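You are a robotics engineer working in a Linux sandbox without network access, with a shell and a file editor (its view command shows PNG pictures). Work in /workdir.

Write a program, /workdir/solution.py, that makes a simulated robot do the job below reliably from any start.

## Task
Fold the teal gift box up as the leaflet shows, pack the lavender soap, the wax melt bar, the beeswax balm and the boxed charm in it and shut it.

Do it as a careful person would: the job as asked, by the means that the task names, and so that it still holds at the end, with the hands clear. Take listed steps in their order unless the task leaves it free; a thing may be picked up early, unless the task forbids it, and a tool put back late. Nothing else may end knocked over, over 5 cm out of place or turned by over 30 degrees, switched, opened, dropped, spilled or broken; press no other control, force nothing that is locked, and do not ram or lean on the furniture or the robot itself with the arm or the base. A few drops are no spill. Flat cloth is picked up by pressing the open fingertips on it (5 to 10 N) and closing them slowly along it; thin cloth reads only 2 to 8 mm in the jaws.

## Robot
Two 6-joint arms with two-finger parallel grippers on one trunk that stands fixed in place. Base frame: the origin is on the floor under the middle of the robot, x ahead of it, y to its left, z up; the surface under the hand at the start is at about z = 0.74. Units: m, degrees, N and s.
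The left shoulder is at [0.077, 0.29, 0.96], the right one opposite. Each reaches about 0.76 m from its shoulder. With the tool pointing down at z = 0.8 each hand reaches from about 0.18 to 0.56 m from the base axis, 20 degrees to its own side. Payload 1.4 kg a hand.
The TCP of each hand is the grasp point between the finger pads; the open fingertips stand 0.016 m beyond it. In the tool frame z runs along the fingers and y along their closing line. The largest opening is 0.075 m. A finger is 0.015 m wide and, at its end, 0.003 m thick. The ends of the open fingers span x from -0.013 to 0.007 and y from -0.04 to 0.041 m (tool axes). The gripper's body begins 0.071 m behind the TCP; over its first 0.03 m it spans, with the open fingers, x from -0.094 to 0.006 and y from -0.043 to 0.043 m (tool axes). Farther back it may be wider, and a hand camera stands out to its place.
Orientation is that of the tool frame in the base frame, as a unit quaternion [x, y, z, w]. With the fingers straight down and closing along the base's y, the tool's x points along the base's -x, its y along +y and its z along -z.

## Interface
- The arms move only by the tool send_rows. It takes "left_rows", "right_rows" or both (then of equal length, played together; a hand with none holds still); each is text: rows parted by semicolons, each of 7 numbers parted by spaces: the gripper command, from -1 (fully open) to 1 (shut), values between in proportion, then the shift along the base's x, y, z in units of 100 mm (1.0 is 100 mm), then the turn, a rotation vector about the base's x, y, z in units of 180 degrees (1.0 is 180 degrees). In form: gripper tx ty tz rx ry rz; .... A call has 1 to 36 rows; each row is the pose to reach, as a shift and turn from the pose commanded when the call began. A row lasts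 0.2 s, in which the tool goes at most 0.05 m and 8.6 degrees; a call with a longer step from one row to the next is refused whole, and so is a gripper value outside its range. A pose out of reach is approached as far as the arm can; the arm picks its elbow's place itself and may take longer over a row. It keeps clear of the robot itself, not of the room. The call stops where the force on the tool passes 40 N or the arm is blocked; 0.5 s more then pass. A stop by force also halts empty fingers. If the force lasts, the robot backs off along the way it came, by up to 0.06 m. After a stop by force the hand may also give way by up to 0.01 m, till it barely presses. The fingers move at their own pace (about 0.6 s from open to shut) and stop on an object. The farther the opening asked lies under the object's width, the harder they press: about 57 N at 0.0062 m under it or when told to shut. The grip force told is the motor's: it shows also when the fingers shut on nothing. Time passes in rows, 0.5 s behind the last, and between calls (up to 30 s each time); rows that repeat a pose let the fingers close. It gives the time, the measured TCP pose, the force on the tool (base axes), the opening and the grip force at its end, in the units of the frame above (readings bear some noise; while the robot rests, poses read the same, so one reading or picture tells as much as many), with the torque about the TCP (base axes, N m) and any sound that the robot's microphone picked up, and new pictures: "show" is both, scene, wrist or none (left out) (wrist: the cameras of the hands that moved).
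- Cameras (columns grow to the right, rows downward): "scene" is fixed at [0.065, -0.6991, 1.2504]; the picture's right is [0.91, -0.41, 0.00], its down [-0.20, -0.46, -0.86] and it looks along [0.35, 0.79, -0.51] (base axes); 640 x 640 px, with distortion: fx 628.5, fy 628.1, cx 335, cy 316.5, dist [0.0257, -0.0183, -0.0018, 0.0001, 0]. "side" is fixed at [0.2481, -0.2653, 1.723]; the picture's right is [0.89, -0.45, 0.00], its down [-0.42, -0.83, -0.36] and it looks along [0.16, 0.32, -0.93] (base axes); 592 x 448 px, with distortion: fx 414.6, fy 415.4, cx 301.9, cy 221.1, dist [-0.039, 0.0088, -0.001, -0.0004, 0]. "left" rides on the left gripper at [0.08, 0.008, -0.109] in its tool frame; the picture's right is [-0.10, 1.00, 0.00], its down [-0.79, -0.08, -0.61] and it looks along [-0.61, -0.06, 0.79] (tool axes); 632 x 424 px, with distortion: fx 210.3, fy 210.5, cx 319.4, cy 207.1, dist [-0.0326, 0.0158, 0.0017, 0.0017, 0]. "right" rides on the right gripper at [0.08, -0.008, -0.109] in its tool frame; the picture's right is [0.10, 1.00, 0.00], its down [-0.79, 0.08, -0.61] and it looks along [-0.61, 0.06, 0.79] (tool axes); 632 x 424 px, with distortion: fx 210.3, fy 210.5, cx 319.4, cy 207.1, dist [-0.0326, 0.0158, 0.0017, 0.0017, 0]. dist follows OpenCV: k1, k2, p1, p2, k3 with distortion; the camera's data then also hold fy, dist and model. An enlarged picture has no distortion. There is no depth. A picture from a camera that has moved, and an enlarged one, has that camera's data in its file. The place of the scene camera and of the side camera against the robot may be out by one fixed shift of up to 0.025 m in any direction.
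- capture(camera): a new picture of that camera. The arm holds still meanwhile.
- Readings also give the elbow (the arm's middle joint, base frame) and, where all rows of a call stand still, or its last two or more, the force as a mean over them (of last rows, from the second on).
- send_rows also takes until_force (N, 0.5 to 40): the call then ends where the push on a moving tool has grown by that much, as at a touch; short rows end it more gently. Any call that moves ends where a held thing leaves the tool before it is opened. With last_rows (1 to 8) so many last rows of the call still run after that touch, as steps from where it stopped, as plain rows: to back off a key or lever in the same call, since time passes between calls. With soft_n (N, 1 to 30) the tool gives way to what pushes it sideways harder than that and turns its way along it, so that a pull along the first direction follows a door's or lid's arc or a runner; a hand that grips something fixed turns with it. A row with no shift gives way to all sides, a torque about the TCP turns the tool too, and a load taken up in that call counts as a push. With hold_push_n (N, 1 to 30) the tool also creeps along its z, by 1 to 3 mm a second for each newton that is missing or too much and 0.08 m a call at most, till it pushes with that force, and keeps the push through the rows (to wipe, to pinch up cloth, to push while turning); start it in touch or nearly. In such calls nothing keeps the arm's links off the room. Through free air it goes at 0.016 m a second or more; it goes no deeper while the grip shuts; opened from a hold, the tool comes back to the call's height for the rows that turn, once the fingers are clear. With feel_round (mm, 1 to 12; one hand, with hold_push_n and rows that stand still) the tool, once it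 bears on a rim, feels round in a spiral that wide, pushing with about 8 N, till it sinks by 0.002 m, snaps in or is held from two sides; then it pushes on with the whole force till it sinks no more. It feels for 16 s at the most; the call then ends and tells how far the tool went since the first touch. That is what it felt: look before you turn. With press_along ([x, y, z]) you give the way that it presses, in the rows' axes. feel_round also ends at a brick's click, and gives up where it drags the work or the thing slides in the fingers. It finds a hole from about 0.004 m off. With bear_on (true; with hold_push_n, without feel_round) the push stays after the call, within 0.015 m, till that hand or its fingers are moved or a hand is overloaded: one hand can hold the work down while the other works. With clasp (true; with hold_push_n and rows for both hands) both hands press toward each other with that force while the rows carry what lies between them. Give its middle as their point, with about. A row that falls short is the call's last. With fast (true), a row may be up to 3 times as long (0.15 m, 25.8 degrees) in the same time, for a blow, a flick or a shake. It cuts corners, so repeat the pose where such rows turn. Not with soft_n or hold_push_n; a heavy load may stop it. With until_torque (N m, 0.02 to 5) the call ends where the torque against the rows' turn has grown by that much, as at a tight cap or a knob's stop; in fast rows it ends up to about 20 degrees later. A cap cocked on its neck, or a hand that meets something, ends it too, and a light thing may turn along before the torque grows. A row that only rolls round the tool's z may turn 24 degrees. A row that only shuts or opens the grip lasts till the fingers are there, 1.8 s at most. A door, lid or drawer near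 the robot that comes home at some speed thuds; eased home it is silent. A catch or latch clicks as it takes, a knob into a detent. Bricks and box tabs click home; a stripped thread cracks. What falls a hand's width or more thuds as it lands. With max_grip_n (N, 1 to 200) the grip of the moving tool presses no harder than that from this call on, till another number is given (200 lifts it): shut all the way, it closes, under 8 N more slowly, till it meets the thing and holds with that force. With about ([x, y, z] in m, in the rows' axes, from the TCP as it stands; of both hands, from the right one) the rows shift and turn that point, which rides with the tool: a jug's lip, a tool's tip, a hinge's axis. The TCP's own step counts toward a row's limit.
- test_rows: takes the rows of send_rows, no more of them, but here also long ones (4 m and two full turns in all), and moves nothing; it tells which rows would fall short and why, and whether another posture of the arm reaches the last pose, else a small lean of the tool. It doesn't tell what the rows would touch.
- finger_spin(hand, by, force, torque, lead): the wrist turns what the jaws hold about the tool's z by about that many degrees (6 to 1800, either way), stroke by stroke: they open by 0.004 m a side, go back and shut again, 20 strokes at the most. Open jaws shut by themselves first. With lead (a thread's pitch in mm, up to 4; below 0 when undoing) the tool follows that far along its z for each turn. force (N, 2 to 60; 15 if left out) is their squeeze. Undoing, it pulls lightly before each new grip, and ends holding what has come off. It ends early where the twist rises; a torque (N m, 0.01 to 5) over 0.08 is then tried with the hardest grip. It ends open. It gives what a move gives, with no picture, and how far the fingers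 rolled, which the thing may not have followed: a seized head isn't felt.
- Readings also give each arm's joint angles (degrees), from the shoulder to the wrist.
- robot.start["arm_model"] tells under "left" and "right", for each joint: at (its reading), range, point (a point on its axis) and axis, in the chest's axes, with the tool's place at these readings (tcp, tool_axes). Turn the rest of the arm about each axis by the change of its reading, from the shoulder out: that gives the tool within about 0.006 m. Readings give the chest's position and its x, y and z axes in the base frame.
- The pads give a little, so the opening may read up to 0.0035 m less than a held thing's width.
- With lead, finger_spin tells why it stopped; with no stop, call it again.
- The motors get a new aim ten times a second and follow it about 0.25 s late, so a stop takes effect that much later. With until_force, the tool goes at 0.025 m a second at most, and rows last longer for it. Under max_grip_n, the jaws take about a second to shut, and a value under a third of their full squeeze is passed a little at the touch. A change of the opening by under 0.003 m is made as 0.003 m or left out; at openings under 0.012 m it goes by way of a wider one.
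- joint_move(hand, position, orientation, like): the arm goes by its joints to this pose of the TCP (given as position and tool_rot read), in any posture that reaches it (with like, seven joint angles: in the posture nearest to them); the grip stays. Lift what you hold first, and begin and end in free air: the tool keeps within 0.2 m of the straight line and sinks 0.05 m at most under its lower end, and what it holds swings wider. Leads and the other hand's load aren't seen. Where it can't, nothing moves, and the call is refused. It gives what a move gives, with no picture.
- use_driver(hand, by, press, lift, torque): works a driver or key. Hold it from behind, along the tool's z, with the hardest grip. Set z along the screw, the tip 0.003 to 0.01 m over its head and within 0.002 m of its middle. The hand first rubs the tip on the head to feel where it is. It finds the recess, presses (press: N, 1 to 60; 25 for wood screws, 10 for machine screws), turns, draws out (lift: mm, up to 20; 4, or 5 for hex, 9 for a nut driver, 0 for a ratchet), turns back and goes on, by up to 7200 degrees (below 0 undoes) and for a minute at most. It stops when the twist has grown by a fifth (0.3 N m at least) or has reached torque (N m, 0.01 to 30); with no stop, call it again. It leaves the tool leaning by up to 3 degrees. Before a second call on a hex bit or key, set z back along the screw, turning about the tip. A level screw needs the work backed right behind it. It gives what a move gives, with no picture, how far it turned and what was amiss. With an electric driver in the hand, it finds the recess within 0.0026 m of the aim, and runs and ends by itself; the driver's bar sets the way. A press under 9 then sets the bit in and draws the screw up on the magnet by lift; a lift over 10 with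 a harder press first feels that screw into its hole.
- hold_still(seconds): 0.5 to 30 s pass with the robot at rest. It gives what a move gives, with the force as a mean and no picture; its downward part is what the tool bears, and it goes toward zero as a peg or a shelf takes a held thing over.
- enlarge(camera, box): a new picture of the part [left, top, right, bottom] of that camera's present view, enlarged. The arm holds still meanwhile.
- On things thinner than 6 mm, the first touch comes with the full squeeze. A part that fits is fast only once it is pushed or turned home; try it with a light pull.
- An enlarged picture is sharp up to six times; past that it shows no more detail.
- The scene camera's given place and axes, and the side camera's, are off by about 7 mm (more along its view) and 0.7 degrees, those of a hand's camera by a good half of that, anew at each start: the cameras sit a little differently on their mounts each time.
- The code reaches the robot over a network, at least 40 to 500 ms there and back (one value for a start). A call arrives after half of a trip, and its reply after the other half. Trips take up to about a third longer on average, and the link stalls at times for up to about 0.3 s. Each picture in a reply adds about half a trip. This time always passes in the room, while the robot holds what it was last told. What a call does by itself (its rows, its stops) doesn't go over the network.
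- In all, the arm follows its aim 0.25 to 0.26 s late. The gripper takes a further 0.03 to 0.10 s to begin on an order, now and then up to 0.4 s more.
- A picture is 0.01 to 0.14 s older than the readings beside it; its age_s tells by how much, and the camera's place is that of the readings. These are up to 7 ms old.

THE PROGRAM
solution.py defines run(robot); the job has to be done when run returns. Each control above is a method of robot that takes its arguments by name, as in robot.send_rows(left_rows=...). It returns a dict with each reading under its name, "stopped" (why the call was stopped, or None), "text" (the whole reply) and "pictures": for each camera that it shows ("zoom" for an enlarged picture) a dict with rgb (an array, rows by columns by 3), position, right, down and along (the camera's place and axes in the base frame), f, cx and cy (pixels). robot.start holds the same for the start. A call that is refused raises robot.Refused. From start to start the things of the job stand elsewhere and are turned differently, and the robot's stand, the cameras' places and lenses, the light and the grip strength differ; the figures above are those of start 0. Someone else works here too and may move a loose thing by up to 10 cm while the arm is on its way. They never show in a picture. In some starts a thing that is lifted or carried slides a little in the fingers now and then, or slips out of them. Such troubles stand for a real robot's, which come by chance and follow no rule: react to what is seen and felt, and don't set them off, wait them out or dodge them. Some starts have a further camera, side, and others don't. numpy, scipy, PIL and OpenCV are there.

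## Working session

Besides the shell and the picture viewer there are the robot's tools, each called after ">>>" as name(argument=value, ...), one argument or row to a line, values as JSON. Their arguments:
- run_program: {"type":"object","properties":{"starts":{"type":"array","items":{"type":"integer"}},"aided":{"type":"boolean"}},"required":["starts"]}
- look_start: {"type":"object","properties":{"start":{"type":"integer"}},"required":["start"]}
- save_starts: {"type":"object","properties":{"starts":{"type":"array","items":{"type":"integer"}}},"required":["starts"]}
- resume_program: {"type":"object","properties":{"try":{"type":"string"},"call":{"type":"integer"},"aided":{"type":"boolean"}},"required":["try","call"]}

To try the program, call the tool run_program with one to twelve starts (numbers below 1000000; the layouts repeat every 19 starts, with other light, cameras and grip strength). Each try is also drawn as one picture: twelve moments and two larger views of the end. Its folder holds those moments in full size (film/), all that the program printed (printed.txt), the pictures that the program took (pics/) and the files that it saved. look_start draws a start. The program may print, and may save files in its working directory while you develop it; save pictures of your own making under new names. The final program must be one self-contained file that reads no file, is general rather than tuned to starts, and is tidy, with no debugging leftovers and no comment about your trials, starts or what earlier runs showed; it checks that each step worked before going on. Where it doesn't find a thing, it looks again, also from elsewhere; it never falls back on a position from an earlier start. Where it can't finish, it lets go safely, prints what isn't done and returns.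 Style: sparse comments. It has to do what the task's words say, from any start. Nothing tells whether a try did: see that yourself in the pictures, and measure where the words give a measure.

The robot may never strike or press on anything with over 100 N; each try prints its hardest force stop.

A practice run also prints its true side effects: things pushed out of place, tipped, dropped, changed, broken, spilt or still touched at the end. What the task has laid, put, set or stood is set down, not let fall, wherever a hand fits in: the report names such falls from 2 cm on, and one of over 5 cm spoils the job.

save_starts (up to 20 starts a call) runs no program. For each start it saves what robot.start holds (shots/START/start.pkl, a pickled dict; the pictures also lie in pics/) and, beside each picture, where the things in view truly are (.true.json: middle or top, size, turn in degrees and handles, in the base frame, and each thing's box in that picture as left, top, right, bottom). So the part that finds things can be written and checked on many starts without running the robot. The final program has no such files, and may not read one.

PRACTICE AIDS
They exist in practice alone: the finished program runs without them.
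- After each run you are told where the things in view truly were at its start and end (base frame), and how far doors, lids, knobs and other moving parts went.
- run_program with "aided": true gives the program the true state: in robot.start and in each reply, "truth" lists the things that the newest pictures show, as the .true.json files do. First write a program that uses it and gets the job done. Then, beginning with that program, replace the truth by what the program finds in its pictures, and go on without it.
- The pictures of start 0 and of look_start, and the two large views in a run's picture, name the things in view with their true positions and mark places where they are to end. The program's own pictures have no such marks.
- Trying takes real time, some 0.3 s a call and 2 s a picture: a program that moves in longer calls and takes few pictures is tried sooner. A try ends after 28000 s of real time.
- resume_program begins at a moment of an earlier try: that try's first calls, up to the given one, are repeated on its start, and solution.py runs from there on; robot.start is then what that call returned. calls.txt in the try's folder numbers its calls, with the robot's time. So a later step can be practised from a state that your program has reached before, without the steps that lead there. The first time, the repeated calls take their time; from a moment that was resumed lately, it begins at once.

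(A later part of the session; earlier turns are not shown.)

```bash
cd /workdir; cat dev/p6_see.py
```

```text
class View:
    """A picture and the pose of its camera (x right, y down, z along)."""

    def __init__(self, picture, pose=None, blockers=()):
        axes = np.stack([picture['right'], picture['down'], picture['along']], 1)
        self.pose = frame(picture['position'], squared(axes)) if pose is None else pose
        self.focal = np.array([picture['f'], picture.get('fy', picture['f'])])
        self.centre = np.array([picture['cx'], picture['cy']])
        self.dist = picture.get('dist', np.zeros(5))
        self.rgb = np.float32(picture['rgb'])
        self.blockers = np.reshape(blockers, (-1, 4))
        red, green, _ = cv2.split(self.rgb)
        self.teal = (green - red) / (green + red + 16)

    def project(self, points):
        local = carry(invert(self.pose), points)
        xy = local[..., :2] / np.maximum(local[..., 2:], 1e-3)
        r2 = np.minimum((xy ** 2).sum(-1, keepdims=True), 6)
        k1, k2, p1, p2 = self.dist[:4]
        return self.centre + self.focal * (xy * (1 + k1 * r2 + k2 * r2 ** 2 + 2 * xy @ [[p2], [p1]]) + r2 * [p2, p1])

    def sample(self, image, pixels, extend=True):
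        border = cv2.BORDER_REPLICATE if extend else cv2.BORDER_CONSTANT
        return cv2.remap(image, np.float32(pixels), None, cv2.INTER_LINEAR, borderMode=border)

    def verdicts(self):
        """Per pixel: 1 for card, -1 for anything else that is light, 0 for the dark of the arms."""
        teal = cv2.GaussianBlur(self.teal, (0, 0), 1.5) > 0.16
        return cv2.GaussianBlur(np.float32(np.where(teal, 1, -1.0 * (self.rgb.max(-1) > 70))), (0, 0), 2)

    def shows(self, points):
        """Whether these points lie in the picture, with no arm before them."""
        pixels = self.project(points)
        seen = ((pixels > 3) & (pixels < np.array(self.teal.shape[::-1]) - 4)).all(-1)
        rays, balls = points - self.pose[:3, 3], self.blockers[:, :3] - self.pose[:3, 3]
        along = np.clip(unit(rays) @ balls.T, 0, np.linalg.norm(rays, axis=-1, keepdims=True))
        miss = (balls ** 2).sum(1) - 2 * along * (unit(rays) @ balls.T) + along ** 2
        return seen & (miss > self.blockers[:, 3] ** 2).all(-1)


def panel_edges():
    """Points along all outlines: panel number, place, outward direction, and whether the card is cut there."""
    found = []
    for number, panel in enumerate(PANELS.values()):
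        corners = panel.outline
        for a, b in zip(corners, np.roll(corners, -1, 0)):
            out = np.cross(unit(b - a), Z) * np.sign(cv2.contourArea(np.float32(corners[:, :2]), True))
            count = int(np.linalg.norm(b - a) / 0.005)
            found += [[number, *(a + (b - a) * (k + 0.5) / count), *out] for k in range(count)]
    found = np.array(found)
    beyond = found[:, 1:4] + 0.001 * found[:, 4:]
    return found[:, 0].astype(int), found[:, 1:4], found[:, 4:], ~np.any([p.covers(beyond) for p in PANELS.values()], 0)


OWNER, EDGE, OUTWARD, CUT = panel_edges()
NAMES = list(PANELS)


def hinges_of(name):
    return [] if name == 'base' else [name] + hinges_of(PANELS[name].parent)


MOVES = np.array([[hinge in hinges_of(name) for hinge in NAMES] for name in NAMES])


def card_depth(frames, eye, points):
    """How far along each ray, as a share of the way to its point, the nearest card lies."""
    nearest = np.full(len(points), np.inf)
    for name, panel in PANELS.items():
        back = invert(frames[name])
        start, rays = carry(back, eye), (points - eye) @ back[:3, :3].T
        share = (CARD / 2 - start[2]) / (rays[:, 2] + 1e-12)
        hit = (share > 0) & panel.covers(start + share[:, None] * rays)
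        nearest[hit] = np.minimum(nearest[hit], share[hit])
    return nearest


Marks = namedtuple('Marks', 'owner point across pixel normal stripe cut')


def expected_marks(view, box):
    """Edges that the view should show: steps from teal to other things, and pale cut edges between teal faces."""
    frames, eye = box.frames(), view.pose[:3, 3]
    poses = np.array([frames[name] for name in NAMES])[OWNER]
    points = np.einsum('nij,nj->ni', poses[:, :3, :3], EDGE) + poses[:, :3, 3]
    keep = np.flatnonzero(view.shows(points))
    points, faces = points[keep], poses[keep, :3, 2]
    outward = np.einsum('nij,nj->ni', poses[keep, :3, :3], OUTWARD[keep])
    rays = points - eye
    across = unit(np.cross(rays, np.cross(faces, outward)))
    across *= np.sign((across * outward).sum(1, keepdims=True))
    near_face = -CARD / 2 * np.sign((faces * rays).sum(1)) * (faces * across).sum(1)
    pixel = view.project(points)
    normal = (view.project(points + MM * across) - pixel) / MM
    along = unit(view.project(points + MM * np.cross(faces, outward)) - pixel)
    normal -= along * (normal * along).sum(1, keepdims=True)
    scale = np.linalg.norm(normal, axis=1) + 1e-9
    probes = [points + across * offset[:, None] for offset in
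              (0 * scale, np.abs(near_face) + 2.5 / scale, near_face - 2.5 / scale)]
    here, outside, inside = card_depth(frames, eye, np.vstack(probes)).reshape(3, -1)
    hidden = 1 - 0.006 / np.linalg.norm(rays, axis=1)
    width = -2 * near_face * scale
    stripe = np.isfinite(outside)
    good = (np.minimum(here, outside) > hidden) & np.isfinite(inside) & (~stripe | CUT[keep] & (width > 1.6))
    points += across * np.where(stripe | ~CUT[keep], 0, near_face)[:, None]
    marks = OWNER[keep], points, across / scale[:, None], view.project(points), unit(normal), stripe * width, CUT[keep]
    return Marks(*(field[good] for field in marks))


def responses(view, marks, reach):
    """How well each mark fits at each half-pixel offset along its normal."""
    pad = 8
    offsets = np.arange(-2 * (reach + pad), 2 * (reach + pad) + 1) / 2
    lines = marks.pixel[:, None] + offsets[:, None] * marks.normal[:, None]
    along = marks.normal[:, None, ::-1] * [1, -1]
    teal = np.mean([view.sample(view.teal, lines + k * along) for k in (-1.5, 0, 1.5)], 0)
    teal = np.clip(teal / max(0.08, 0.6 * np.percentile(teal, 80)), 0, 1)
    columns = np.arange(2 * pad, len(offsets) - 2 * pad)
    span = np.minimum(np.round(marks.stripe + 3), 2 * pad).astype(int)[:, None]
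    before, after = (np.take_along_axis(teal, columns + k * span, 1) for k in (-1, 1))
    middle = (teal[:, columns - 1] + teal[:, columns] + teal[:, columns + 1]) / 3
    step = (before + teal[:, columns - 1] - after - teal[:, columns + 1]) / 2
    return offsets[columns], np.where(marks.stripe[:, None] > 0, np.minimum(before, after) - middle, step)


def support(view, box, reach=2):
    """The number of marks that the picture bears out, and the number expected."""
    marks = expected_marks(view, box)
    if not len(marks.owner):
        return 0.0, 0
    return np.clip(responses(view, marks, reach)[1].max(1) / 0.5, 0, 1).sum(), len(marks.owner)


def merit(view, box):
    found, expected = support(view, box)
    return found - 0.45 * expected


ARM_SPREAD = np.radians([3.4] * 6 + [0.01, 0.08, 0.2, 0.7, 0.7, 0.01])
POSTURE_SPREAD = np.radians([0.15, 0.15, 0.2, 0.5, 0.5, 0.4])
PLACE, ANGLES, POSTURE = slice(0, 3), slice(27, 42), slice(42, 48)
ARM_ERRORS = {'left': slice(3, 15), 'right': slice(15, 27)}


class Fit:
    """One step of a Kalman filter over the box's place and the arms' errors, with the folds' angles fitted alongside."""

    def __init__(self, view, arm, box, covariance, doubt):
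        self.view, self.arm, self.prior, self.doubt = copy.copy(view), arm, box, doubt
        loose = [doubt.get(name, 4 if box.angles[name] else 0.5) for name in NAMES]
        self.covariance = np.diag(np.r_[np.zeros(27), np.radians(loose), POSTURE_SPREAD] ** 2)
        self.covariance[:27, :27] = covariance
        self.state = np.zeros(POSTURE.stop)
        self.load = arm.weight(arm.q)
        self.update()

    def update(self):
        arm, state = self.arm, self.state
        offset, flex = state[ARM_ERRORS[arm.side]].reshape(2, 6)
        self.tool, self.jacobian = arm.jacobian(arm.q + arm.offset + offset + (arm.flex + flex) * self.load + state[POSTURE])
        self.view.pose = self.tool @ arm.mount
        changes = dict(zip(NAMES, np.degrees(state[ANGLES])))
        self.box = Box(nudged(self.prior.pose, np.r_[state[:2], 0, 0, 0, state[2]]),
                       {name: angle + changes[name] * (name in self.doubt or angle != 0)
                        for name, angle in self.prior.angles.items()})

    def slopes(self, marks):
        """Pixels by which each mark moves with each part of the state."""
        frames = self.box.frames()
        creases = np.array([carry(frames[name], panel.crease) for name, panel in PANELS.items()])
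        axes = np.array([frames[name][:3, :3] @ panel.axis for name, panel in PANELS.items()])
        pull = marks.across / (marks.across ** 2).sum(1, keepdims=True)
        joints = -np.c_[pull, np.cross(marks.point - self.tool[:3, 3], pull)] @ self.jacobian
        J = np.zeros((len(pull), POSTURE.stop))
        J[:, PLACE] = np.c_[pull[:, :2], np.cross(marks.point - self.box.pose[:3, 3], pull)[:, 2]]
        J[:, ANGLES] = MOVES[marks.owner] * (np.cross(marks.point[:, None] - creases, pull[:, None]) * axes).sum(2)
        J[:, ARM_ERRORS[self.arm.side]] = np.c_[joints, joints * self.load]
        J[:, POSTURE] = joints
        return J

    def improve(self, reaches):
        precision = self.precision = np.linalg.inv(self.covariance)
        for reach in reaches:
            marks = expected_marks(self.view, self.box)
            if not len(marks.owner):
                return
            offsets, fits = responses(self.view, marks, reach)
            peak = (fits * np.exp(-(offsets / reach) ** 2)).argmax(1)
            near = np.maximum(fits - 0.15, 0) ** 2 * (np.abs(offsets - offsets[peak, None]) <= 1.5) + 1e-9
            miss = near @ offsets / near.sum(1)
            weight = (fits[np.arange(len(peak)), peak] > 0.3) * np.where(marks.cut, 1, 0.25) / (0.5 + reach / 3) ** 2
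            J, step = self.slopes(marks), np.zeros(POSTURE.stop)
            for _ in range(5):
                w = weight / (1 + ((miss - J @ step) / (reach / 4)) ** 2)
                self.precision = J.T @ (J * w[:, None]) + precision
                step = np.linalg.solve(self.precision, J.T @ (w * miss) - precision @ self.state)
            self.state += step
            self.update()

    @property
    def merit(self):
        return merit(self.view, self.box)

    def try_angles(self, name, angles):
        now = self.box.angles[name]
        angle = max(angles, key=lambda a: merit(self.view, self.box.bent({name: a})) - 0.01 * abs(a - now))
        self.prior = self.prior.bent({name: angle})
        self.state[27 + NAMES.index(name)] = 0
        self.update()

    def trusted(self):
        found, expected = support(self.view, self.box)
        return found > 30 and found > 0.7 * expected

    def spread(self, name):
        k = 27 + NAMES.index(name)
        return np.degrees(np.sqrt(np.linalg.inv(self.precision)[k, k]))


def locate(views, box, span, swing):
    """Searches for the place at which the box's outline best matches the teal in the views."""
    frames, back = box.frames(), invert(box.pose)
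    poses = np.array([frames[name] for name in NAMES])[OWNER[::4]]
    inner, outer = (np.einsum('nij,nj->ni', poses[:, :3, :3], EDGE[::4] + k * OUTWARD[::4]) + poses[:, :3, 3]
                    for k in (-0.01, 0.014))
    probes = []
    for view in views:
        beyond = outer[np.isinf(card_depth(frames, view.pose[:3, 3], outer))]
        votes = np.r_[np.full(len(inner), len(beyond) / len(inner)), -np.ones(len(beyond))]
        probes.append((view, view.verdicts(), carry(back, np.vstack([inner, beyond])), votes))
    pose = box.pose
    for reach, step, sweep, angle_step in ((span, 0.016, swing, 8), (0.016, 0.004, 8, 2)):
        steps = np.arange(-reach, reach + MM, step)
        shifts = np.array([(x, y, 0) for x in steps for y in steps])
        found = []
        for angle in np.arange(-sweep, sweep + 1, angle_step):
            turned = frame(pose[:3, 3], rz(angle) @ pose[:3, :3])
            scores = sum(view.sample(verdicts, view.project(carry(turned, points) + shifts[:, None]), False) @ votes
                         for view, verdicts, points, votes in probes)
            found.append((scores.max(), frame(shifts[scores.argmax()]) @ turned))
        pose = max(found, key=lambda entry: entry[0])[1]
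    return Box(pose, box.angles)


class Watcher(Rig):
    """A rig that follows the box with its hand cameras."""

    def __init__(self, robot):
        super().__init__(robot)
        self.covariance = np.diag(np.r_[0.03, 0.03, 0.15, ARM_SPREAD, ARM_SPREAD] ** 2)

    def view(self, hand):
        picture = self.call('capture', camera=hand)['pictures'][hand]
        pose = self.arms[hand].pose() @ self.arms[hand].mount
        balls = np.vstack([body(arm, arm.q, arm.opening) for arm in self.arms.values()])
        return View(picture, pose, balls[np.linalg.norm(balls[:, :3] - pose[:3, 3], axis=1) > balls[:, 3] + 0.03])

    def disturb(self, distance):
        self.covariance[PLACE, PLACE] += np.diag([distance, distance, 6 * distance]) ** 2

    def fitted(self, hand, view, box, unsure, afresh):
        covariance = self.covariance.copy()
        covariance[PLACE, PLACE] += afresh * np.diag([0.03, 0.03, 0.15]) ** 2
        fit = Fit(view, self.arms[hand], box, covariance, dict.fromkeys(unsure, 8))
        fit.improve((32, 24, 16, 10, 6, 4))
        for name, angles in unsure.items():
            fit.try_angles(name, angles)
        fit.improve((6, 4, 3, 3))
        return fit

    def look(self, hand, unsure=None, view=None):
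        """Updates the box from this hand's camera; unsure gives the angles to be tried for some folds."""
        unsure, view = unsure or {}, view or self.view(hand)
        fit = self.fitted(hand, view, self.box, unsure, False)
        if not fit.trusted():
            fit = self.fitted(hand, view, locate([view], self.box, 0.12, 32), unsure, True)
        if not fit.trusted():
            raise Trouble('the box is not seen where it should be')
        self.accept(fit)
        return fit

    def find_blank(self):
        views = [self.view(hand) for hand in SIDES]
        guesses = [locate(views, Box(frame([0.42, 0, TABLE], rz(yaw))), 0.2, 48) for yaw in range(0, 360, 90)]
        fits = [[self.fitted(hand, view, guess, {}, True) for hand, view in zip(SIDES, views)] for guess in guesses]
        fit = max(max(fits, key=lambda pair: sum(fit.merit for fit in pair)), key=lambda fit: fit.merit)
        if not fit.trusted():
            raise Trouble('the flat box is not seen')
        self.accept(fit)

    def accept(self, fit):
        self.box, self.covariance = fit.box, np.linalg.inv(fit.precision)[:27, :27]
        for hand, arm in self.arms.items():
            offset, flex = fit.state[ARM_ERRORS[hand]].reshape(2, 6)
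            arm.offset, arm.flex = arm.offset + offset, arm.flex + flex
        fit.arm.local = fit.state[POSTURE]

    def find_fingertips(self, hand):
        """Trims the camera's place on the hand by where it shows the two fingertips."""
        arm = self.arms[hand]
        view = View(self.call('enlarge', camera=hand, box=[225, 145, 415, 272])['pictures']['zoom'], arm.mount)
        bright = cv2.GaussianBlur(view.rgb.max(-1), (0, 0), 0.8)
        r, rows, misses = int(view.focal[0] * 0.075), [], []
        for finger in (-1, 1):
            point = np.array([0.0055, finger * (arm.opening / 2 + 0.003), 0.016])
            pixel = view.project(point)
            slopes = (view.project(point + 1e-4 * np.eye(3)) - pixel).T / 1e-4
            corner = np.maximum(pixel.astype(int) - r, 0)
            patch = bright[corner[1]:int(pixel[1] + 1.5 * r), corner[0]:int(pixel[0] + r)]
            dark, light = np.percentile(patch[-r // 3:], 5), np.median(patch[:r // 3])
            _, labels, stats, _ = cv2.connectedComponentsWithStats(np.uint8(patch < dark + 0.55 * (light - dark)))
            if light < dark + 25 or len(stats) < 2:
                return False
            spots, up = np.argwhere(labels == 1 + stats[1:, 4].argmax())[:, ::-1] + corner, unit(slopes[:, 0])
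            heights = spots @ up
            apex = spots[heights > heights.max() - view.focal[0] * 0.004].mean(0)
            rows.append(-slopes)
            misses.append(apex + up * (heights.max() + 0.3 - apex @ up) - pixel)
        J, miss = np.vstack(rows), np.concatenate(misses)
        shift = np.linalg.lstsq(J, miss, rcond=None)[0]
        if np.linalg.norm(shift) > 0.014 or np.abs(miss - J @ shift).max() > view.focal[0] * 0.005:
            return False
        arm.mount = frame(shift) @ arm.mount
        return True
```

```bash
cd /workdir; cat dev/p7_fold.py dev/p9_job.py
```

```text
Plan = namedtuple('Plan', 'score hand stroke balls ordered', defaults=(None, None, None, None))
SET = 0.56


def level(v):
    return unit(v * [1, 1, 0])


def ramp(x, xs, ys):
    return float(np.interp(x, xs, ys))


def rated(rig, hand, stroke, obstacles):
    """Scores a stroke by its nearness to joint limits and obstacles; 1 is comfortable."""
    arm, aims = rig.arms[hand], stroke.keys()
    joints = rig.joints(hand, aims)
    if joints is None:
        return Plan(-9)
    # The robot keeps its commands, not just its arms, clear of itself; a push is commanded well past the touch.
    orders = [arm.pushing(q, aim.force) for q, aim in zip(joints, aims)]
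    balls, ordered = (np.array([body(arm, q, aim.opening) for q, aim in zip(qs, aims)]) for qs in (joints, orders))
    solid = np.vstack(balls[:, :-2 * len(FINGER)])
    room = min(off_trunk(np.vstack(balls)), off_trunk(np.vstack(ordered)), off_table(solid), apart(solid, obstacles))
    score = min(1, min(map(arm.margin, joints)) / 12, 0.3 + min(map(arm.margin, orders)) / 8, 0.4 + room / 0.025)
    return Plan(score - stroke.cost, hand, stroke, balls, ordered)


def best(plans, what):
    plan = max(plans, key=lambda plan: plan.score, default=Plan(-9))
    if plan.score < -0.3:
        raise Trouble(f'no hand can {what}')
    return plan


class Pin:
    """Shut fingers that hold the card down and take up a share of the other hand's push."""

    def __init__(self, spot, R, weight, against, cost):
        self.spot, self.R, self.weight, self.against, self.cost = spot, R, weight, against, cost

    def aim(self, height):
        return tip_at(self.spot + Z * height, self.R)

    def bracing(self, force):
        return tip_at(self.spot, self.R, force=-self.weight * Z - 0.4 * force * [1, 1, 0])

    def keys(self):
        return [self.aim(0.06), self.bracing(0 * Z), self.bracing(self.against)]


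def plan_pin(rig, work, spots, weight, box):
    hand, plans = other(work.hand), []
    standing = rig.obstacles(box)
    standing = standing[standing[:, 2] + standing[:, 3] > TABLE + 0.01]
    forces = np.array([aim.force for aim in work.stroke.keys()])
    hard = np.linalg.norm(forces, axis=1) > 9
    against = hard.any() * max(forces, key=np.linalg.norm)
    for rank, spot in enumerate(spots):
        reach = (spot - rig.arms[hand].points[0]) * [1, 1, 0]
        away, force = level(spot - work.balls[1, -1, :3]), min(weight, 10 / np.linalg.norm(reach))
        for yaw, lean, pitch in itertools.product((0, -45, 45, -90, 90), (10, 20, 30), (-10, 0, 10, 20)):
            R = attitude(heading(reach) + yaw, lean * away - pitch * unit(reach))
            pin = Pin(spot, R, force, against, 0.05 * rank + abs(yaw) / 1000 + (1 + R[2, 2]) * 1.5)
            plan = rated(rig, hand, pin, standing)
            if plan.score > -0.3:
                ordered = min(apart(plan.ordered[1 + braced], balls) for braced, balls in zip(hard, work.ordered))
                room = min(ordered / 0.025, apart(plan.balls[1], np.vstack(work.balls)) / 0.03,
                           0.5 + apart(np.vstack(plan.balls), standing) / 0.015)
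                plans.append(plan._replace(score=min(plan.score, room - pin.cost)))
    return best(plans, 'hold the card down')


def make_way(rig, plan):
    hand = other(plan.hand)
    arm = rig.arms[hand]
    if apart(body(arm, arm.q, arm.opening), np.vstack([*plan.balls, *plan.ordered])) < 0.025:
        rig.travel(hand, rest_aim(hand))


def press(rig, plan):
    pin = plan.stroke
    make_way(rig, plan)
    rig.travel(plan.hand, pin.aim(0.06))
    rig.move({plan.hand: [pin.aim(0.008)]})
    rig.move({plan.hand: [pin.aim(0), pin.bracing(0 * Z)]}, step=0.008)


def let_up(rig, plan):
    rig.move({plan.hand: [plan.stroke.aim(0), plan.stroke.aim(0.06)]}, step=0.02)


class Flip:
    """One finger lifts a flat panel by its edge and turns it over its crease."""
    OPENING = 0.03

    def __init__(self, box, name, top, along, finger, pitch):
        panel = PANELS[name]
        self.recipe = name, top, along, finger, pitch
        self.out, self.axis = box.way(panel.out), box.way(panel.axis)
        self.crease = carry(box.pose, panel.crease) + along * self.axis
        self.length = 0.0965 if name == 'front wall' else panel.length
        self.top, self.finger, self.pitch = top, finger, pitch
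        self.push, self.lift, self.enough = (10, 4.5, 20) if name == 'front wall' else (15, 8, 27)
        self.cost = abs(along) * 3 + abs(pitch - 8) / 300

    def attitude(self, lean):
        z = -turn(self.axis * np.radians(-lean)) @ Z
        y = self.finger * np.cross(self.axis, z)
        return np.stack([np.cross(y, z), y, z], 1) @ ry(-self.pitch)

    def aim(self, out, up, lean, force=(0, 0, 0)):
        point = self.crease + self.out * out + Z * (up - CARD / 2)
        return tip_at(point, self.attitude(lean), self.OPENING, self.finger, force)

    def radial(self, angle):
        return turn(self.axis * np.radians(angle)) @ self.out

    def round(self, angle, radius, lean, turning=0.0, inward=0.0):
        radial = self.radial(angle)
        force = turning * np.cross(self.axis, radial) - inward * radial
        return tip_at(self.crease + radius * radial, self.attitude(lean), self.OPENING, self.finger, force)

    def keys(self):
        return [self.aim(self.length + 0.01, 0.05, 12), self.round(0, self.length, 12, 0, self.push),
                self.round(28, self.length, 12, self.lift, 0.8 * self.push), self.aim(self.length + 0.012, 0.004, 30),
                self.round(90, self.length - 0.007, 30, 6), self.round(self.top, self.length - 0.007, 30, 8),
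                self.aim(0.035, 0.07, 30)]


def plan_flip(rig, box, name, top, kind=Flip):
    obstacles = rig.obstacles(box)
    return best([rated(rig, hand, kind(box, name, top, along, finger, pitch), obstacles)
                 for hand in SIDES for finger in (-1, 1) for along in (0, -0.025, 0.025)
                 for pitch in (8, 15, 22, 29, 35)], 'fold the ' + name)


def pry(rig, hand, flip, pin):
    """Presses the pad against the cut edge and rolls the panel off the table."""
    def braced(aims, step):
        rig.move({hand: aims, other(hand): [pin.bracing(aim.force) for aim in aims]}, step)

    edge, out = flip.length, flip.out
    rig.move({hand: [flip.aim(edge + 0.009, 0.01, 12)]})
    rig.settle(hand)
    braced([flip.aim(edge + 0.005, 0, 12), flip.aim(edge + 0.005, 0, 12, -3 * Z),
            flip.aim(edge, 0, 12, -3 * out - 3 * Z), flip.aim(edge, 0, 12, -flip.push * out - 2 * Z)], 0.005)
    slip = rig.tip(hand, flip.finger) - flip.crease - edge * out
    angle, lift = 0, 0.8 * flip.lift
    for _ in range(8):
        push = min(max(flip.push, 1.8 * lift) * ramp(angle, [5, 25], [1, 0.8]), 18)
        force = lift * flip.radial(angle + 94) - push * flip.radial(angle + 4)
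        braced([Aim(frame(slip) @ flip.round(angle + 10, edge, 12).pose, flip.OPENING, force)], 0.003)
        tip = rig.tip(hand, flip.finger) - slip - flip.crease
        last, angle = angle, np.degrees(np.arctan2(tip[2], tip @ out))
        rig.say('  pry', round(lift, 1), round(angle), tip * 1000, rig.arms[hand].force)
        if angle > flip.enough or np.hypot(tip[2], tip @ out) < edge - 0.009:
            break
        lift = min(lift + 1.5 * (angle < last + 5), 1.5 * flip.lift)
    tip = rig.tip(hand, flip.finger) - flip.crease
    braced([flip.aim(tip @ out + 0.005, tip[2], 12), flip.aim(edge + 0.012, 0.6 * tip[2], 12),
            flip.aim(edge + 0.012, 0.008, 30)], 0.015)
    return slip


def sweep(rig, hand, finger, crease, axis, aim_at, angles, force, most):
    """Follows aim_at(angle, force) round the crease, pushing harder where the fingertip trails."""
    arm = rig.arms[hand]
    for last, angle in zip(angles, list(angles[1:]) + [angles[-1]] * 3):
        between = np.linspace(last, angle, 2 + int(abs(angle - last) / 8))[1:]
        rig.move({hand: [aim_at(a, force) for a in between]}, step=0.02)
        aim = aim_at(angle, force)
        goal = carry(aim.pose, fingertip(aim.pose[:3, :3], aim.opening, finger))
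        way = unit(np.cross(axis, goal - crease))
        lag = (goal - rig.tip(hand, finger)) @ way
        if angle == angles[-1] and lag < 0.0015:
            break
        levers = way @ arm.jacobian(arm.q)[1][:3]
        force = float(np.clip(force + 0.7 * lag / (levers ** 2 / arm.STIFFNESS).sum(), 0, most))
    return lag, force


def turn_over(rig, hand, flip, angle, seconds):
    """Hooks the finger under the lifted edge, overfolds the panel and lets it spring back."""
    edge, radius = flip.length, flip.length - 0.007
    force = 0.195 / radius
    reach, up = edge * np.cos(np.radians(angle)), max(0.001, edge * np.sin(np.radians(angle)) - 0.0086)
    rig.move({hand: [flip.aim(reach + 0.005, up, 30), flip.aim(reach - 0.006, up, 30, -3 * flip.out)]
              + [flip.round(a - 3, radius, 30, force, 3) for a in np.arange(angle + 5, 101, 10)]}, step=0.02)
    done = sweep(rig, hand, flip.finger, flip.crease, flip.axis, lambda a, f: flip.round(a, radius, 30, f, 1),
          [97, (97 + flip.top) / 2, flip.top], force, 12)
    rig.call('hold_still', seconds=seconds)
    rig.say('  top', np.round(done, 3))
    rig.move({hand: [flip.round(flip.top - 20, radius, 30, 2)]
              + [flip.round(a, radius, 30) for a in np.arange(flip.top - 40, 55, -20)]
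              + [flip.aim(0.035, 0.045, 30), flip.aim(0.035, 0.07, 30)]}, step=0.02)


def astride(frames, name, place, finger, lean):
    """The tool pose with a standing panel between the fingertips, leaning in the panel's plane."""
    y = finger * frames[name][:3, 2]
    z = turn(np.radians(np.cross(Z, lean))) @ -Z
    z = unit(z - y * (z @ y))
    return frame(carry(frames[name], place) - 0.016 * z, np.stack([np.cross(y, z), y, z], 1))


def toward_shoulder(rig, hand, point):
    return level(rig.arms[hand].points[0] - point)


class Roll(Flip):
    """The front goes up, over the ears and down inside, led by the inner finger."""

    def lead(self, angle, share=1.0):
        if angle <= 90:
            pivot, radius = self.crease, 0.085
        elif angle <= 180:
            pivot, radius = self.crease + 0.0451 * Z, 0.04
        else:
            pivot, radius = self.crease + 0.0451 * Z - 0.0069 * self.out, 0.033
        point = pivot + radius * self.radial(angle)
        opening = ramp(angle, [50, 130], [0, 0.045]) if angle < 180 else (self.crease - point) @ self.out + 0.003
        R = self.attitude(ramp(angle, [40, 90, 170], [40, 20, 0]))
        return tip_at(point, R, opening, -self.finger, share * 0.19 / radius * self.radial(angle + 90))

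    def clamp(self, opening, up=0.0):
        return tip_at(self.crease - 0.0035 * self.out + (0.01 + up) * Z, self.attitude(0), opening)

    def keys(self):
        return super().keys()[:3] + [self.lead(a) for a in (10, 50, 90, 135, 180, 260)] + [self.clamp(0.03, 0.06)]


def roll_over(rig, hand, roll, angle):
    edge = roll.length * roll.radial(angle) + roll.crease - 0.011 * Z
    rig.move({hand: [tip_at(edge + 0.012 * roll.out, roll.attitude(40)), tip_at(edge - 0.008 * roll.out, roll.attitude(40))]
              + [roll.lead(a) for a in np.arange(angle + 5, 86, 8)]}, step=0.015)
    rig.note('85')
    for angles in ([90, 105, 120, 135], [150, 165, 180], [195, 210, 225], [240, 250, 260]):
        rig.move({hand: [roll.lead(a) for a in angles]}, step=0.008)
        rig.note(angles[-1], carry(invert(rig.box.pose), rig.tip(hand, -roll.finger)) * 1000)
    rig.move({hand: [roll.clamp(0.013)]})
    rig.grip(hand, 0.0, 30)
    rig.note('squeezed', rig.arms[hand].opening)
    rig.grip(hand, 0.03)
    rig.move({hand: [roll.clamp(0.03, 0.06)]})
    rig.note('free')


class Tuck:
    """Shut fingertips swing an ear inward round its upright crease, pushing low down at first."""

    def __init__(self, box, name, top, skew, pitch):
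        panel = PANELS[name]
        self.recipe = name, top, skew, pitch
        self.flat, self.out = box.way(panel.out), box.way(PANELS[panel.parent].out)
        self.axis = np.cross(self.out, self.flat)
        self.crease = carry(box.pose, panel.crease * [1, 1, 0]) + 0.001 * self.out
        self.top = top
        self.yaw = heading(turn(self.axis * np.radians(skew)) @ self.flat)
        self.leans = [self.lean(angle, slack, pitch) for angle, slack in ((15, -0.2), (top, 0.4))]
        self.cost = sum(np.linalg.norm(lean) for lean in self.leans) / 150

    def way(self, angle):
        return turn(self.axis * np.radians(angle + 90)) @ self.flat

    def lean(self, angle, slack, pitch):
        """The least lean at which the tip, not the finger's flank, meets the ear."""
        way = self.way(angle)
        for more in range(0, 60, 4):
            lean = pitch - more * way
            flanks = np.array([(x, y, -1) for x in (0, -0.8) for y in (-0.2, 0.2)]) @ attitude(self.yaw, lean).T
            if (flanks @ way / flanks[:, 2]).max() < slack:
                break
        return lean

    def aim(self, angle, force=0.0, up=0.0):
        s = ramp(angle, [25, self.top - 10], [0, 1])
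        point = self.crease + self.way(angle - 90) * ramp(angle, [20, 70], [0.044, 0.036])
        return tip_at(point + Z * (up + ramp(angle, [25, 75], [0.013, 0.028])),
                      attitude(self.yaw, (1 - s) * self.leans[0] + s * self.leans[1]), force=force * self.way(angle))

    def keys(self):
        return [self.aim(-28, up=0.05), self.aim(-28), self.aim(40, 2.5), self.aim(80, 2.5), self.aim(self.top + 15, 3),
                self.aim(40, up=0.045)]


def plan_tuck(rig, box, name, top, hands=SIDES):
    obstacles, spot = rig.obstacles(box), carry(box.pose, PANELS[name].crease)
    return best([rated(rig, hand, Tuck(box, name, top, skew, pitch * toward_shoulder(rig, hand, spot)), obstacles)
                 for hand in hands for skew in range(-120, 50, 15) for pitch in (-10, 0, 12, 24)],
                'fold the ' + name)


def swing_in(rig, hand, tuck, seconds):
    rig.move({hand: [tuck.aim(-28, up=0.05), tuck.aim(-28)]})
    rig.move({hand: [tuck.aim(-10), tuck.aim(5, 1.5)] + [tuck.aim(a, 2.5) for a in (20, 35, 50, 65, 80)]}, step=0.01)
    done = sweep(rig, hand, 0, tuck.crease, tuck.axis, tuck.aim, [80, tuck.top], 2, 6)
    rig.call('hold_still', seconds=seconds)
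    rig.say('  top', np.round(done, 3))
    rig.move({hand: [tuck.aim(a) for a in np.linspace(tuck.top, 40, 5)[1:]] + [tuck.aim(40, up=0.045)]}, step=0.02)


class Haul:
    """A standing side wall serves as the handle by which the box slides over the table."""
    OPENING = 0.03

    def __init__(self, boxes, name, along, finger, lean):
        panel = PANELS[name]
        self.place = panel.crease + along * X + 0.02 * panel.out
        self.boxes, self.name, self.finger, self.lean = boxes, name, finger, lean
        self.cost = np.linalg.norm(lean) / 150 + abs(along - 0.025) * 2

    def aim(self, box, opening=0.0, up=0.0):
        return tool_at(frame(up * Z) @ astride(box.frames(), self.name, self.place, self.finger, self.lean), opening)

    def keys(self):
        return [self.aim(self.boxes[0], self.OPENING, 0.05)] + [self.aim(box) for box in self.boxes[::2]] \
            + [self.aim(self.boxes[-1], self.OPENING, 0.05)]


def slide_path(box, pose, share):
    """Places of the box on its way to the pose, kept from swinging out beyond either end."""
    swing = wrap(heading(pose[:3, 0]) - heading(box.pose[:3, 0]))
    limit = max(box.balls()[:, 0].max(), Box(pose, box.angles).balls()[:, 0].max())
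    boxes = []
    for s in np.linspace(0, share, 2 * int(abs(swing * share) / 25) + 3):
        here = frame(box.pose[:3, 3] + s * (pose[:3, 3] - box.pose[:3, 3]), rz(s * swing) @ box.pose[:3, :3])
        here[0, 3] -= max(0, Box(here, box.angles).balls()[:, 0].max() - limit)
        boxes.append(Box(here, box.angles))
    return boxes


def plan_haul(rig, box, pose):
    walls = [f'{side} side' for side in SIDES if box.angles[f'{side} side'] > 55]
    plans = []
    for share in (1, 0.7, 0.4):
        boxes = slide_path(box, pose, share)
        for hand, name, along, finger, lean in itertools.product(SIDES, walls, (0.025, -0.01), (-1, 1), (0, 15, 30)):
            haul = Haul(boxes, name, along, finger, lean * toward_shoulder(rig, hand, box.pose[:3, 3]))
            haul.cost += (1 - share) * 0.4 + 0.3 * (share < 1)
            plans.append(rated(rig, hand, haul, np.empty((0, 4))))
    return best(plans, 'move the box')


def drag(rig, hand, haul):
    first, last = haul.boxes[0], haul.boxes[-1]
    rig.travel(other(hand), rest_aim(other(hand)))
    rig.travel(hand, haul.aim(first, haul.OPENING, 0.05), hold=2)
    rig.look(hand)
    rig.move({hand: [haul.aim(rig.box, haul.OPENING, 0.05), haul.aim(rig.box, haul.OPENING)]}, step=0.02)
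    rig.grip(hand, 0.0, 25)
    rig.say('  grip', rig.arms[hand].opening)
    rig.move({hand: [haul.aim(box) for box in haul.boxes[1:]]}, step=0.02, hold=2)
    rig.grip(hand, haul.OPENING)
    rig.box = last
    rig.move({hand: [haul.aim(last, haul.OPENING, 0.05)]}, step=0.02, hold=2)
    rig.disturb(0.01)
    rig.look(hand)

def survey(rig):
    """Finds the blank, and learns each arm's errors by looking at it from several postures."""
    rig.find_blank()
    for hand in SIDES:
        rig.look(hand)
    rig.move({hand: [rest_aim(hand)] for hand in SIDES})
    for hand, sign in SIGN.items():
        flip, trimmed = np.array([1, sign, 1]), False
        middle = np.clip(rig.box.at(40, 0) * flip, [0.36, 0, 0], [0.43, 0.1, 1])
        for shift, yaw, lean in (([-0.03, 0.12, 0.08], 0, [0, 40, 0]), ([0.1, 0.06, 0.1], -20, [-25, 0, 0]),
                                 ([-0.02, 0.03, 0.1], -70, [0, 0, 0]), ([0, 0.1, 0.1], 50, [0, 0, 0])):
            rig.travel(hand, tool_at(frame((middle + shift) * flip, attitude(yaw * sign, lean * flip))), hold=3)
            trimmed = trimmed or rig.find_fingertips(hand)
            rig.look(hand)
        rig.travel(hand, rest_aim(hand))


def begin(rig, work, pin):
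    """Pins the card, and fits the stroke to where the working hand then sees it."""
    press(rig, pin)
    rig.travel(work.hand, work.stroke.keys()[0], hold=2)
    return aimed(rig, work)


def aimed(rig, work, unsure=None):
    rig.disturb(0.005)
    rig.look(work.hand, unsure)
    return type(work.stroke)(rig.box, *work.stroke.recipe)


def fold_flat(rig, name, top, spots, seconds=4, kind=Flip):
    work = plan_flip(rig, rig.box, name, top, kind)
    pin = plan_pin(rig, work, [rig.box.at(*spot, 3) for spot in spots], 25, rig.box)
    rig.plans(name, work, pin)
    flip = begin(rig, work, pin)
    for _ in range(3):
        rig.say('  slip', pry(rig, work.hand, flip, pin.stroke) * 1000)
        flip = aimed(rig, work, {name: range(0, 50, 2)})
        if rig.box.angles[name] > 6:
            break
        rig.move({work.hand: [flip.keys()[0]]})
    else:
        raise Trouble(f'the {name} does not lift')
    if kind is Roll:
        roll_over(rig, work.hand, flip, rig.box.angles[name])
    else:
        turn_over(rig, work.hand, flip, rig.box.angles[name], seconds)
    let_up(rig, pin)
    rig.box = rig.box.bent({name: SET * top} if kind is Flip else {name: 90, 'wall top': 90, 'inner wall': 90})
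    aimed(rig, work, {name: range(0, 120, 3)})


def fold_ear(rig, side, end, top):
    name = f'{side} {end} ear'
    work = plan_tuck(rig, rig.box, name, top, (side,))
    spots = [rig.box.at(25 if end == 'front' else -25, -SIGN[side] * 35, 3), rig.box.at(150, -SIGN[side] * 40, 3)]
    pin = plan_pin(rig, work, spots, 14, rig.box)
    rig.plans(name, work, pin)
    swing_in(rig, work.hand, begin(rig, work, pin), 3)
    let_up(rig, pin)
    rig.box = rig.box.bent({name: 0.7 * top})
    aimed(rig, work, {name: range(0, 120, 3)})


def bring(rig, x, y, yaw):
    goal = frame([x, y, TABLE], rz(yaw))
    for _ in range(4):
        miss = gap(rig.box.pose, goal)
        if np.linalg.norm(miss[:3]) < 0.015 and abs(miss[5]) < 0.08:
            return
        plan = plan_haul(rig, rig.box, goal)
        rig.say('haul', plan.hand, plan.stroke.name, round(plan.score, 2))
        drag(rig, plan.hand, plan.stroke)
```

```bash
cd /workdir; cat dev/x_dev.py dev/e13.py dev/c1.py dev/v0.py dev/v4.py dev/lg.py; ls runs | tail -20
```

```text
import pickle, time
np.set_printoptions(suppress=True, linewidth=200, precision=2)
class Dev(Watcher):
    def __init__(s,robot):
        s.calls=0; s.log=[]; s.truth={}; s.time=0; s.views={h:[] for h in SIDES}; super().__init__(robot); s.take(robot.start)
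    def take(s,r):
        if r.get('pictures'):
            for t in r.get('truth',[]): s.truth[t['name'].replace('teal gift box ','')]=t|{'call':s.calls}
    def call(s,name,**kw):
        r=super().call(name,**kw); s.calls+=1; s.time=r.get('time',s.time); s.take(r)
        s.log.append(dict(call=s.calls,name=name,r=r,q={h:a.q.copy() for h,a in s.arms.items()},order={h:a.order.copy() for h,a in s.arms.items()},pose={h:a.pose() for h,a in s.arms.items()},mount={h:a.mount for h,a in s.arms.items()}))
        extra=[(k+': '+str(v))[:200] for k,v in r.items() if not (k in('stopped','text','time','pictures','truth') or k.startswith(('left_','right_','chest')) or 'joints allow' in k or k=='taken' or 'of its own' in k or k==r['stopped'] or k=='stops so far')]
        if r['stopped'] or extra: print('!',s.calls,(r['stopped'] or '')[:90],extra if not r['stopped'] else '')
        return r
    def checkpoint(s,name):
        pickle.dump(s.__dict__|dict(robot=None,log=[],looks=[],box=(s.box.pose,s.box.angles),arms={h:a.__dict__ for h,a in s.arms.items()}),open(name+'.pkl','wb'))
        print('checkpoint',name,'call',s.calls,'t',s.time)
    @classmethod
    def resume(c,robot,path):
        s=c.__new__(c); s.__dict__.update(pickle.load(open('/workdir/runs/'+path,'rb'))); s.robot=robot; s.box=Box(*s.box)
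        for h,d in list(s.arms.items()): s.arms[h]=Arm.__new__(Arm); s.arms[h].__dict__.update(d)
        return s
    @classmethod
    def at(c,robot,run,call):
        k=next(k for k in pickle.load(open(f'/workdir/runs/{run}/looks.pkl','rb')) if k['call']==call)
        s=c.__new__(c); s.__dict__.update(robot=robot,calls=call,log=[],truth=k['truth'],time=0,clutter={},box=Box(*k['box']),covariance=k['cov'],arms={})
        s.__dict__.update(k.get('more',{}))
        for h,d in k['arms'].items(): s.arms[h]=Arm.__new__(Arm); s.arms[h].__dict__.update(d)
        return s
    def save(s): pickle.dump(s.log,open('log.pkl','wb')); pickle.dump(getattr(s,'looks',[]),open('looks.pkl','wb'))
    def true_box(s):
        b=s.truth['teal gift box']; return Box(frame([*b['centre'][:2],TABLE],rz(b['yaw']+90)),{k:t['now'] for k,t in s.truth.items() if 'now' in t})
    def note(s,*what,cam='side'):
        s.call('capture',camera=cam); b=s.truth['teal gift box']
        print(s.calls,*what,b['centre'],b['yaw'],b['tilt'],' '.join(''.join(w[0] for w in k.split())+k[-1]+'=%d'%t['now'] for k,t in s.truth.items() if 'now' in t and t['call']==s.calls and abs(t['now'])>1.5))
    def say(s,*w): print(s.calls,*w)
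    def plans(s,name,work,pin): print(name,work.hand,round(work.score,2),work.stroke.recipe[2:4],'pin',round(pin.score,2),round(pin.stroke.weight),(carry(invert(s.box.pose),pin.stroke.spot)*1000).round()[:2],pin.stroke.R[:,2])
    def look(s,hand,unsure=None,view=None):
        view=view or s.view(hand); s.looks=getattr(s,'looks',[])
        s.looks.append(dict(call=s.calls,hand=hand,unsure=unsure,box=(s.box.pose,s.box.angles),cov=s.covariance.copy(),arms={h:copy.deepcopy(a.__dict__) for h,a in s.arms.items()},truth=copy.deepcopy(s.truth)))
        fit=super().look(hand,unsure,view); t=s.truth.get('teal gift box'); e=''
        if t and t['call']==s.calls: e=np.r_[(s.box.pose[:2,3]-t['centre'][:2])*1000,wrap(heading(s.box.pose[:3,0])-90-t['yaw'])].round().astype(int)
        tr=lambda k:'/%.0f'%s.truth[k]['now'] if k in s.truth and s.truth[k]['call']==s.calls else ''
        bad=[k for k in NAMES[1:] if k in (unsure or {}) or tr(k) and abs(s.truth[k]['now']-s.box.angles[k])>4]
        print(s.calls,' look',hand[0],'%d/%d'%support(fit.view,s.box),e,' '.join('%s=%.0f%s~%.0f'%(short(k),s.box.angles[k],tr(k),fit.spread(k)) for k in bad))
        return fit
    def items(s):
        s.call('capture',camera='side'); s.clutter={k:np.array([[*t['centre'][:2],0.735,0.035]]) for k,t in s.truth.items() if k in ITEMS}
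short=lambda k:''.join(w[0] for w in k.split())+k[-1]
ITEMS=('lavender soap','wax melt bar','beeswax balm','boxed charm')
def do_park(g,name,to):
    t=g.truth[name]; h='left' if to[1]>0 else 'right'; p=np.array([*t['centre'][:2],TABLE+0.02]); g.clutter.pop(name,0)
    n=toward_shoulder(g,h,p); yaw=heading(-n)
    if 'balm' not in name: yaw+=wrap(t['yaw']+(0 if t['size'][0]>t['size'][1] else 90)-yaw,180)
    R=next(R for R in (attitude(yaw,k*n) for k in (0,10,20,30,40)) if g.joints(h,[tool_at(frame(p+z*Z,R)) for z in (0,0.07)]))
    q=np.array([*to,p[2]+0.001]); A=lambda p,z,o:tool_at(frame(p+z*Z,R),o)
    g.travel(h,A(p,0.06,OPEN)); g.move({h:[A(p,0,OPEN)]},step=0.02); g.grip(h,0,12); print(name,g.arms[h].opening)
    g.move({h:[A(p,0.04,0),A(q,0.04,0),A(q,0.01,0),A(q,0,0)]},hold=1); g.grip(h,OPEN); g.move({h:[A(q,0.06,OPEN)]})
def run(robot):
    g=Dev(robot)
    try:
        survey(g); g.items(); g.checkpoint('cal')
        do_park(g,'boxed charm',(0.45,-0.42)); do_park(g,'beeswax balm',(0.33,-0.42)); g.travel('right',rest_aim('right')); g.items()
        fold_flat(g,'left side',135,[(0,-15),(0,-35)]); bring(g,0.35,0,0)
        fold_flat(g,'right side',135,[(0,15),(0,35)]); g.checkpoint('sides')
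        for sd in SIDES: fold_ear(g,sd,'back',118); fold_ear(g,sd,'front',105)
        g.checkpoint('ears')
        for sd in SIDES: fold_flat(g,sd+' lid wing',165,[(195,-SIGN[sd]*y) for y in (5,20,35)])
        g.checkpoint('wings')
        bring(g,0.39,0.0,-90); g.checkpoint('B')
        fold_flat(g,'front wall',90,[(30,0),(30,40),(30,-40)],kind=Roll); g.checkpoint('front')
    finally: g.save()
exec(open('/workdir/dev/v0.py').read())
import sys
def true_pose(T,call):
    b=T['teal gift box']; ang={n:t['now'] for n,t in T.items() if 'now' in t and abs(t['now'])>2}
    box=Box(frame([*b['centre'][:2],TABLE],rz(b['yaw']+90)),ang); F=box.frames(); c=box.pose[:2,3]; P=[c];Q=[c]
    for n in ('inner wall','lid flap','lid','front wall','back wall'):
        t=T.get(n)
        if t and t['call']==call and not any(abs(box.angles[k])>2 for k in hinges_of(n)):
            o=PANELS[n].outline; P.append(carry(F[n],(o.max(0)+o.min(0))/2)[:2]); Q.append(np.array(t['centre'][:2]))
    P=np.array(P)-c; Q=np.array(Q)-c; a=np.cross(P,Q).sum()/((P*P).sum()+0.003)
    return Box(nudged(box.pose,np.r_[0,0,0,0,0,a]),ang)
def dataset(run):
    D={h:[] for h in SIDES}; R=list(replay(run)); mount={h:R[-1][1].arms[h].mount for h in SIDES}
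    for k,g,r in R:
        if k['truth']['teal gift box']['call']!=k['call']: continue
        h=k['hand']; a=g.arms[h]; v=g.view(h); a.mount=mount[h]
        m0=frame([0.0804,0.0077*SIGN[h],-0.1098],a.mount[:3,:3]); e=gap(a.fk(a.q)@m0,View(r['pictures'][h]).pose)
        if np.linalg.norm(e[3:])>0.005: continue
        try: f=g.look(h,k['unsure'])
        except Trouble: continue
        tb=true_pose(k['truth'],k['call']); T=tb.pose@invert(f.box.pose)@f.tool
        D[h].append((k['call'],a.q.copy(),T,a))
    return D
if __name__=='__main__':
  for run in sys.argv[1:]:
    D=dataset(run)
    for h in SIDES:
        a=D[h][0][3]; x=np.zeros(12); W=np.array([1,1,1,.2,.2,.2])/0.0015; pr=np.r_[[0.06]*6,np.radians([0.01,0.3,0.5,1.5,1.5,0.01])]
        for it in range(4):
            A=[];Y=[]
            for c,q,T,_ in D[h]:
                tau=a.weight(q); F,J=a.jacobian(q+x[:6]+x[6:]*tau); A.append(np.hstack([J,J*tau])*W[:,None]); Y.append(gap(F,T)*W)
            x+=np.linalg.lstsq(np.vstack(A+[np.diag(1/pr)]),np.concatenate(Y+[-x/pr]),rcond=None)[0]
        print(run,h,np.degrees(x))
        for (c,q,T,_),y in zip(D[h],Y):
            e=gap(a.fk(q),T); dq=np.degrees(a.ik(T,q)-q); print('  ',c,(e[:3]*1000).round(),dq.round(1),a.weight(q)[1:5].round(1),(y/W*[1000,1000,1000,57,57,57]).round(1))
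exec(open('/workdir/solution.py').read())
import glob
def draw(view,box,z=1.5):
    im=cv2.resize(view.rgb.astype('u1'),None,fx=z,fy=z); m=expected_marks(view,box)
    if len(m.owner):
        o,f=responses(view,m,2)
        for p,s,r in zip(m.pixel,m.stripe,f.max(1)): cv2.circle(im,tuple(int(v) for v in (p+.5)*z),1,((255,255,0) if s else (255,255,255)) if r>0.3 else (255,0,0),-1)
    return im
def sheet(ims,cols,out='/tmp/m.png'):
    h=max(i.shape[0] for i in ims); w=max(i.shape[1] for i in ims); S=np.zeros((h*((len(ims)+cols-1)//cols),w*cols,3),'u1')
    for k,i in enumerate(ims): S[k//cols*h:k//cols*h+i.shape[0],k%cols*w:k%cols*w+i.shape[1]]=i
    cv2.imwrite(out,S[...,::-1])
def wrist_views(run,ck):
    g=Dev.resume(None,ck); L=pickle.load(open(f'/workdir/runs/{run}/log.pkl','rb')); op={h:0 for h in SIDES}
    for k,l in enumerate(L):
        for h in SIDES: op[h]=l['r'].get(h+'_opening',op[h])
        for h,pic in l['r'].get('pictures',{}).items():
            if h in SIDES and l['name']=='capture':
                for m in L[k:k+2]: g.take(m['r'])
                bl=np.vstack([body(g.arms[s],l['q'][s],op[s]) for s in SIDES]); pose=l['pose'][h]@l['mount'][h]
                bl=bl[np.linalg.norm(bl[:,:3]-pose[:3,3],axis=1)>bl[:,3]+0.03]
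                yield l['call'],h,View(pic,pose,bl),g.true_box(),l
            else: g.take(l['r'])
def replay(run):
    L={l['call']:l for l in pickle.load(open(f'/workdir/runs/{run}/log.pkl','rb'))}
    for k in pickle.load(open(f'/workdir/runs/{run}/looks.pkl','rb')):
        g=Watcher.__new__(Watcher); g.arms={}; g.clutter={}
        for h,d in k['arms'].items(): g.arms[h]=Arm.__new__(Arm); g.arms[h].__dict__.update(d)
        g.box=Box(*k['box']); g.covariance=k['cov']; r=L[k['call']]['r']; g.call=lambda *a,r=r,**kw:r
        yield k,g,r
def exact_box(T,call):
    P=[];Q=[]; b=T['teal gift box']; ang={n:t['now'] for n,t in T.items() if 'now' in t}
    return Box(frame([*b['centre'][:2],TABLE],rz(b['yaw']+90)),ang)
exec(open('/workdir/dev/v0.py').read())
import sys
ims=[]; want=[int(a) for a in sys.argv[2:]]
for k,g,r in replay(sys.argv[1]):
    if k['call'] in want:
        print(k['call'],[x for x in r if x.startswith('left')][:3])
        try: f=g.look(k['hand'],k['unsure']); v=f.view
        except Trouble: v=g.view(k['hand']); print('lost')
        print({n:round(a) for n,a in g.box.angles.items() if a},np.degrees(g.arms[k['hand']].local)); ims.append(draw(v,g.box,2 if len(want)<3 else 1))
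sheet(ims,1 if len(want)<3 else 2)
import pickle,sys,numpy as np
np.set_printoptions(suppress=True,precision=1,linewidth=220)
L=pickle.load(open(f'/workdir/runs/{sys.argv[1]}/log.pkl','rb')); a,b=int(sys.argv[2]),int(sys.argv[3])
for l in L:
    r=l['r']
    if a<=l['call']<=b and 'left_position' in r and l['name'] not in('capture','enlarge'):
        for h in sys.argv[4:]: print(l['call'],r['time'],h[0],l['pose'][h][:3,3]*1000,np.degrees(l['q'][h]).round(0),np.degrees(l['order'][h]-l['q'][h]),r[h+'_wrist_force'],r[h+'_opening'])
017_start6
018_start6
019_start6
020_start6
021_start6
022_start6
023_start6
024_start6
025_start6
026_start11
026_start6
027_start11
027_start6
028_start6
029_start6
030_start6
031_start6
032_start11
032_start6
033_start6
```

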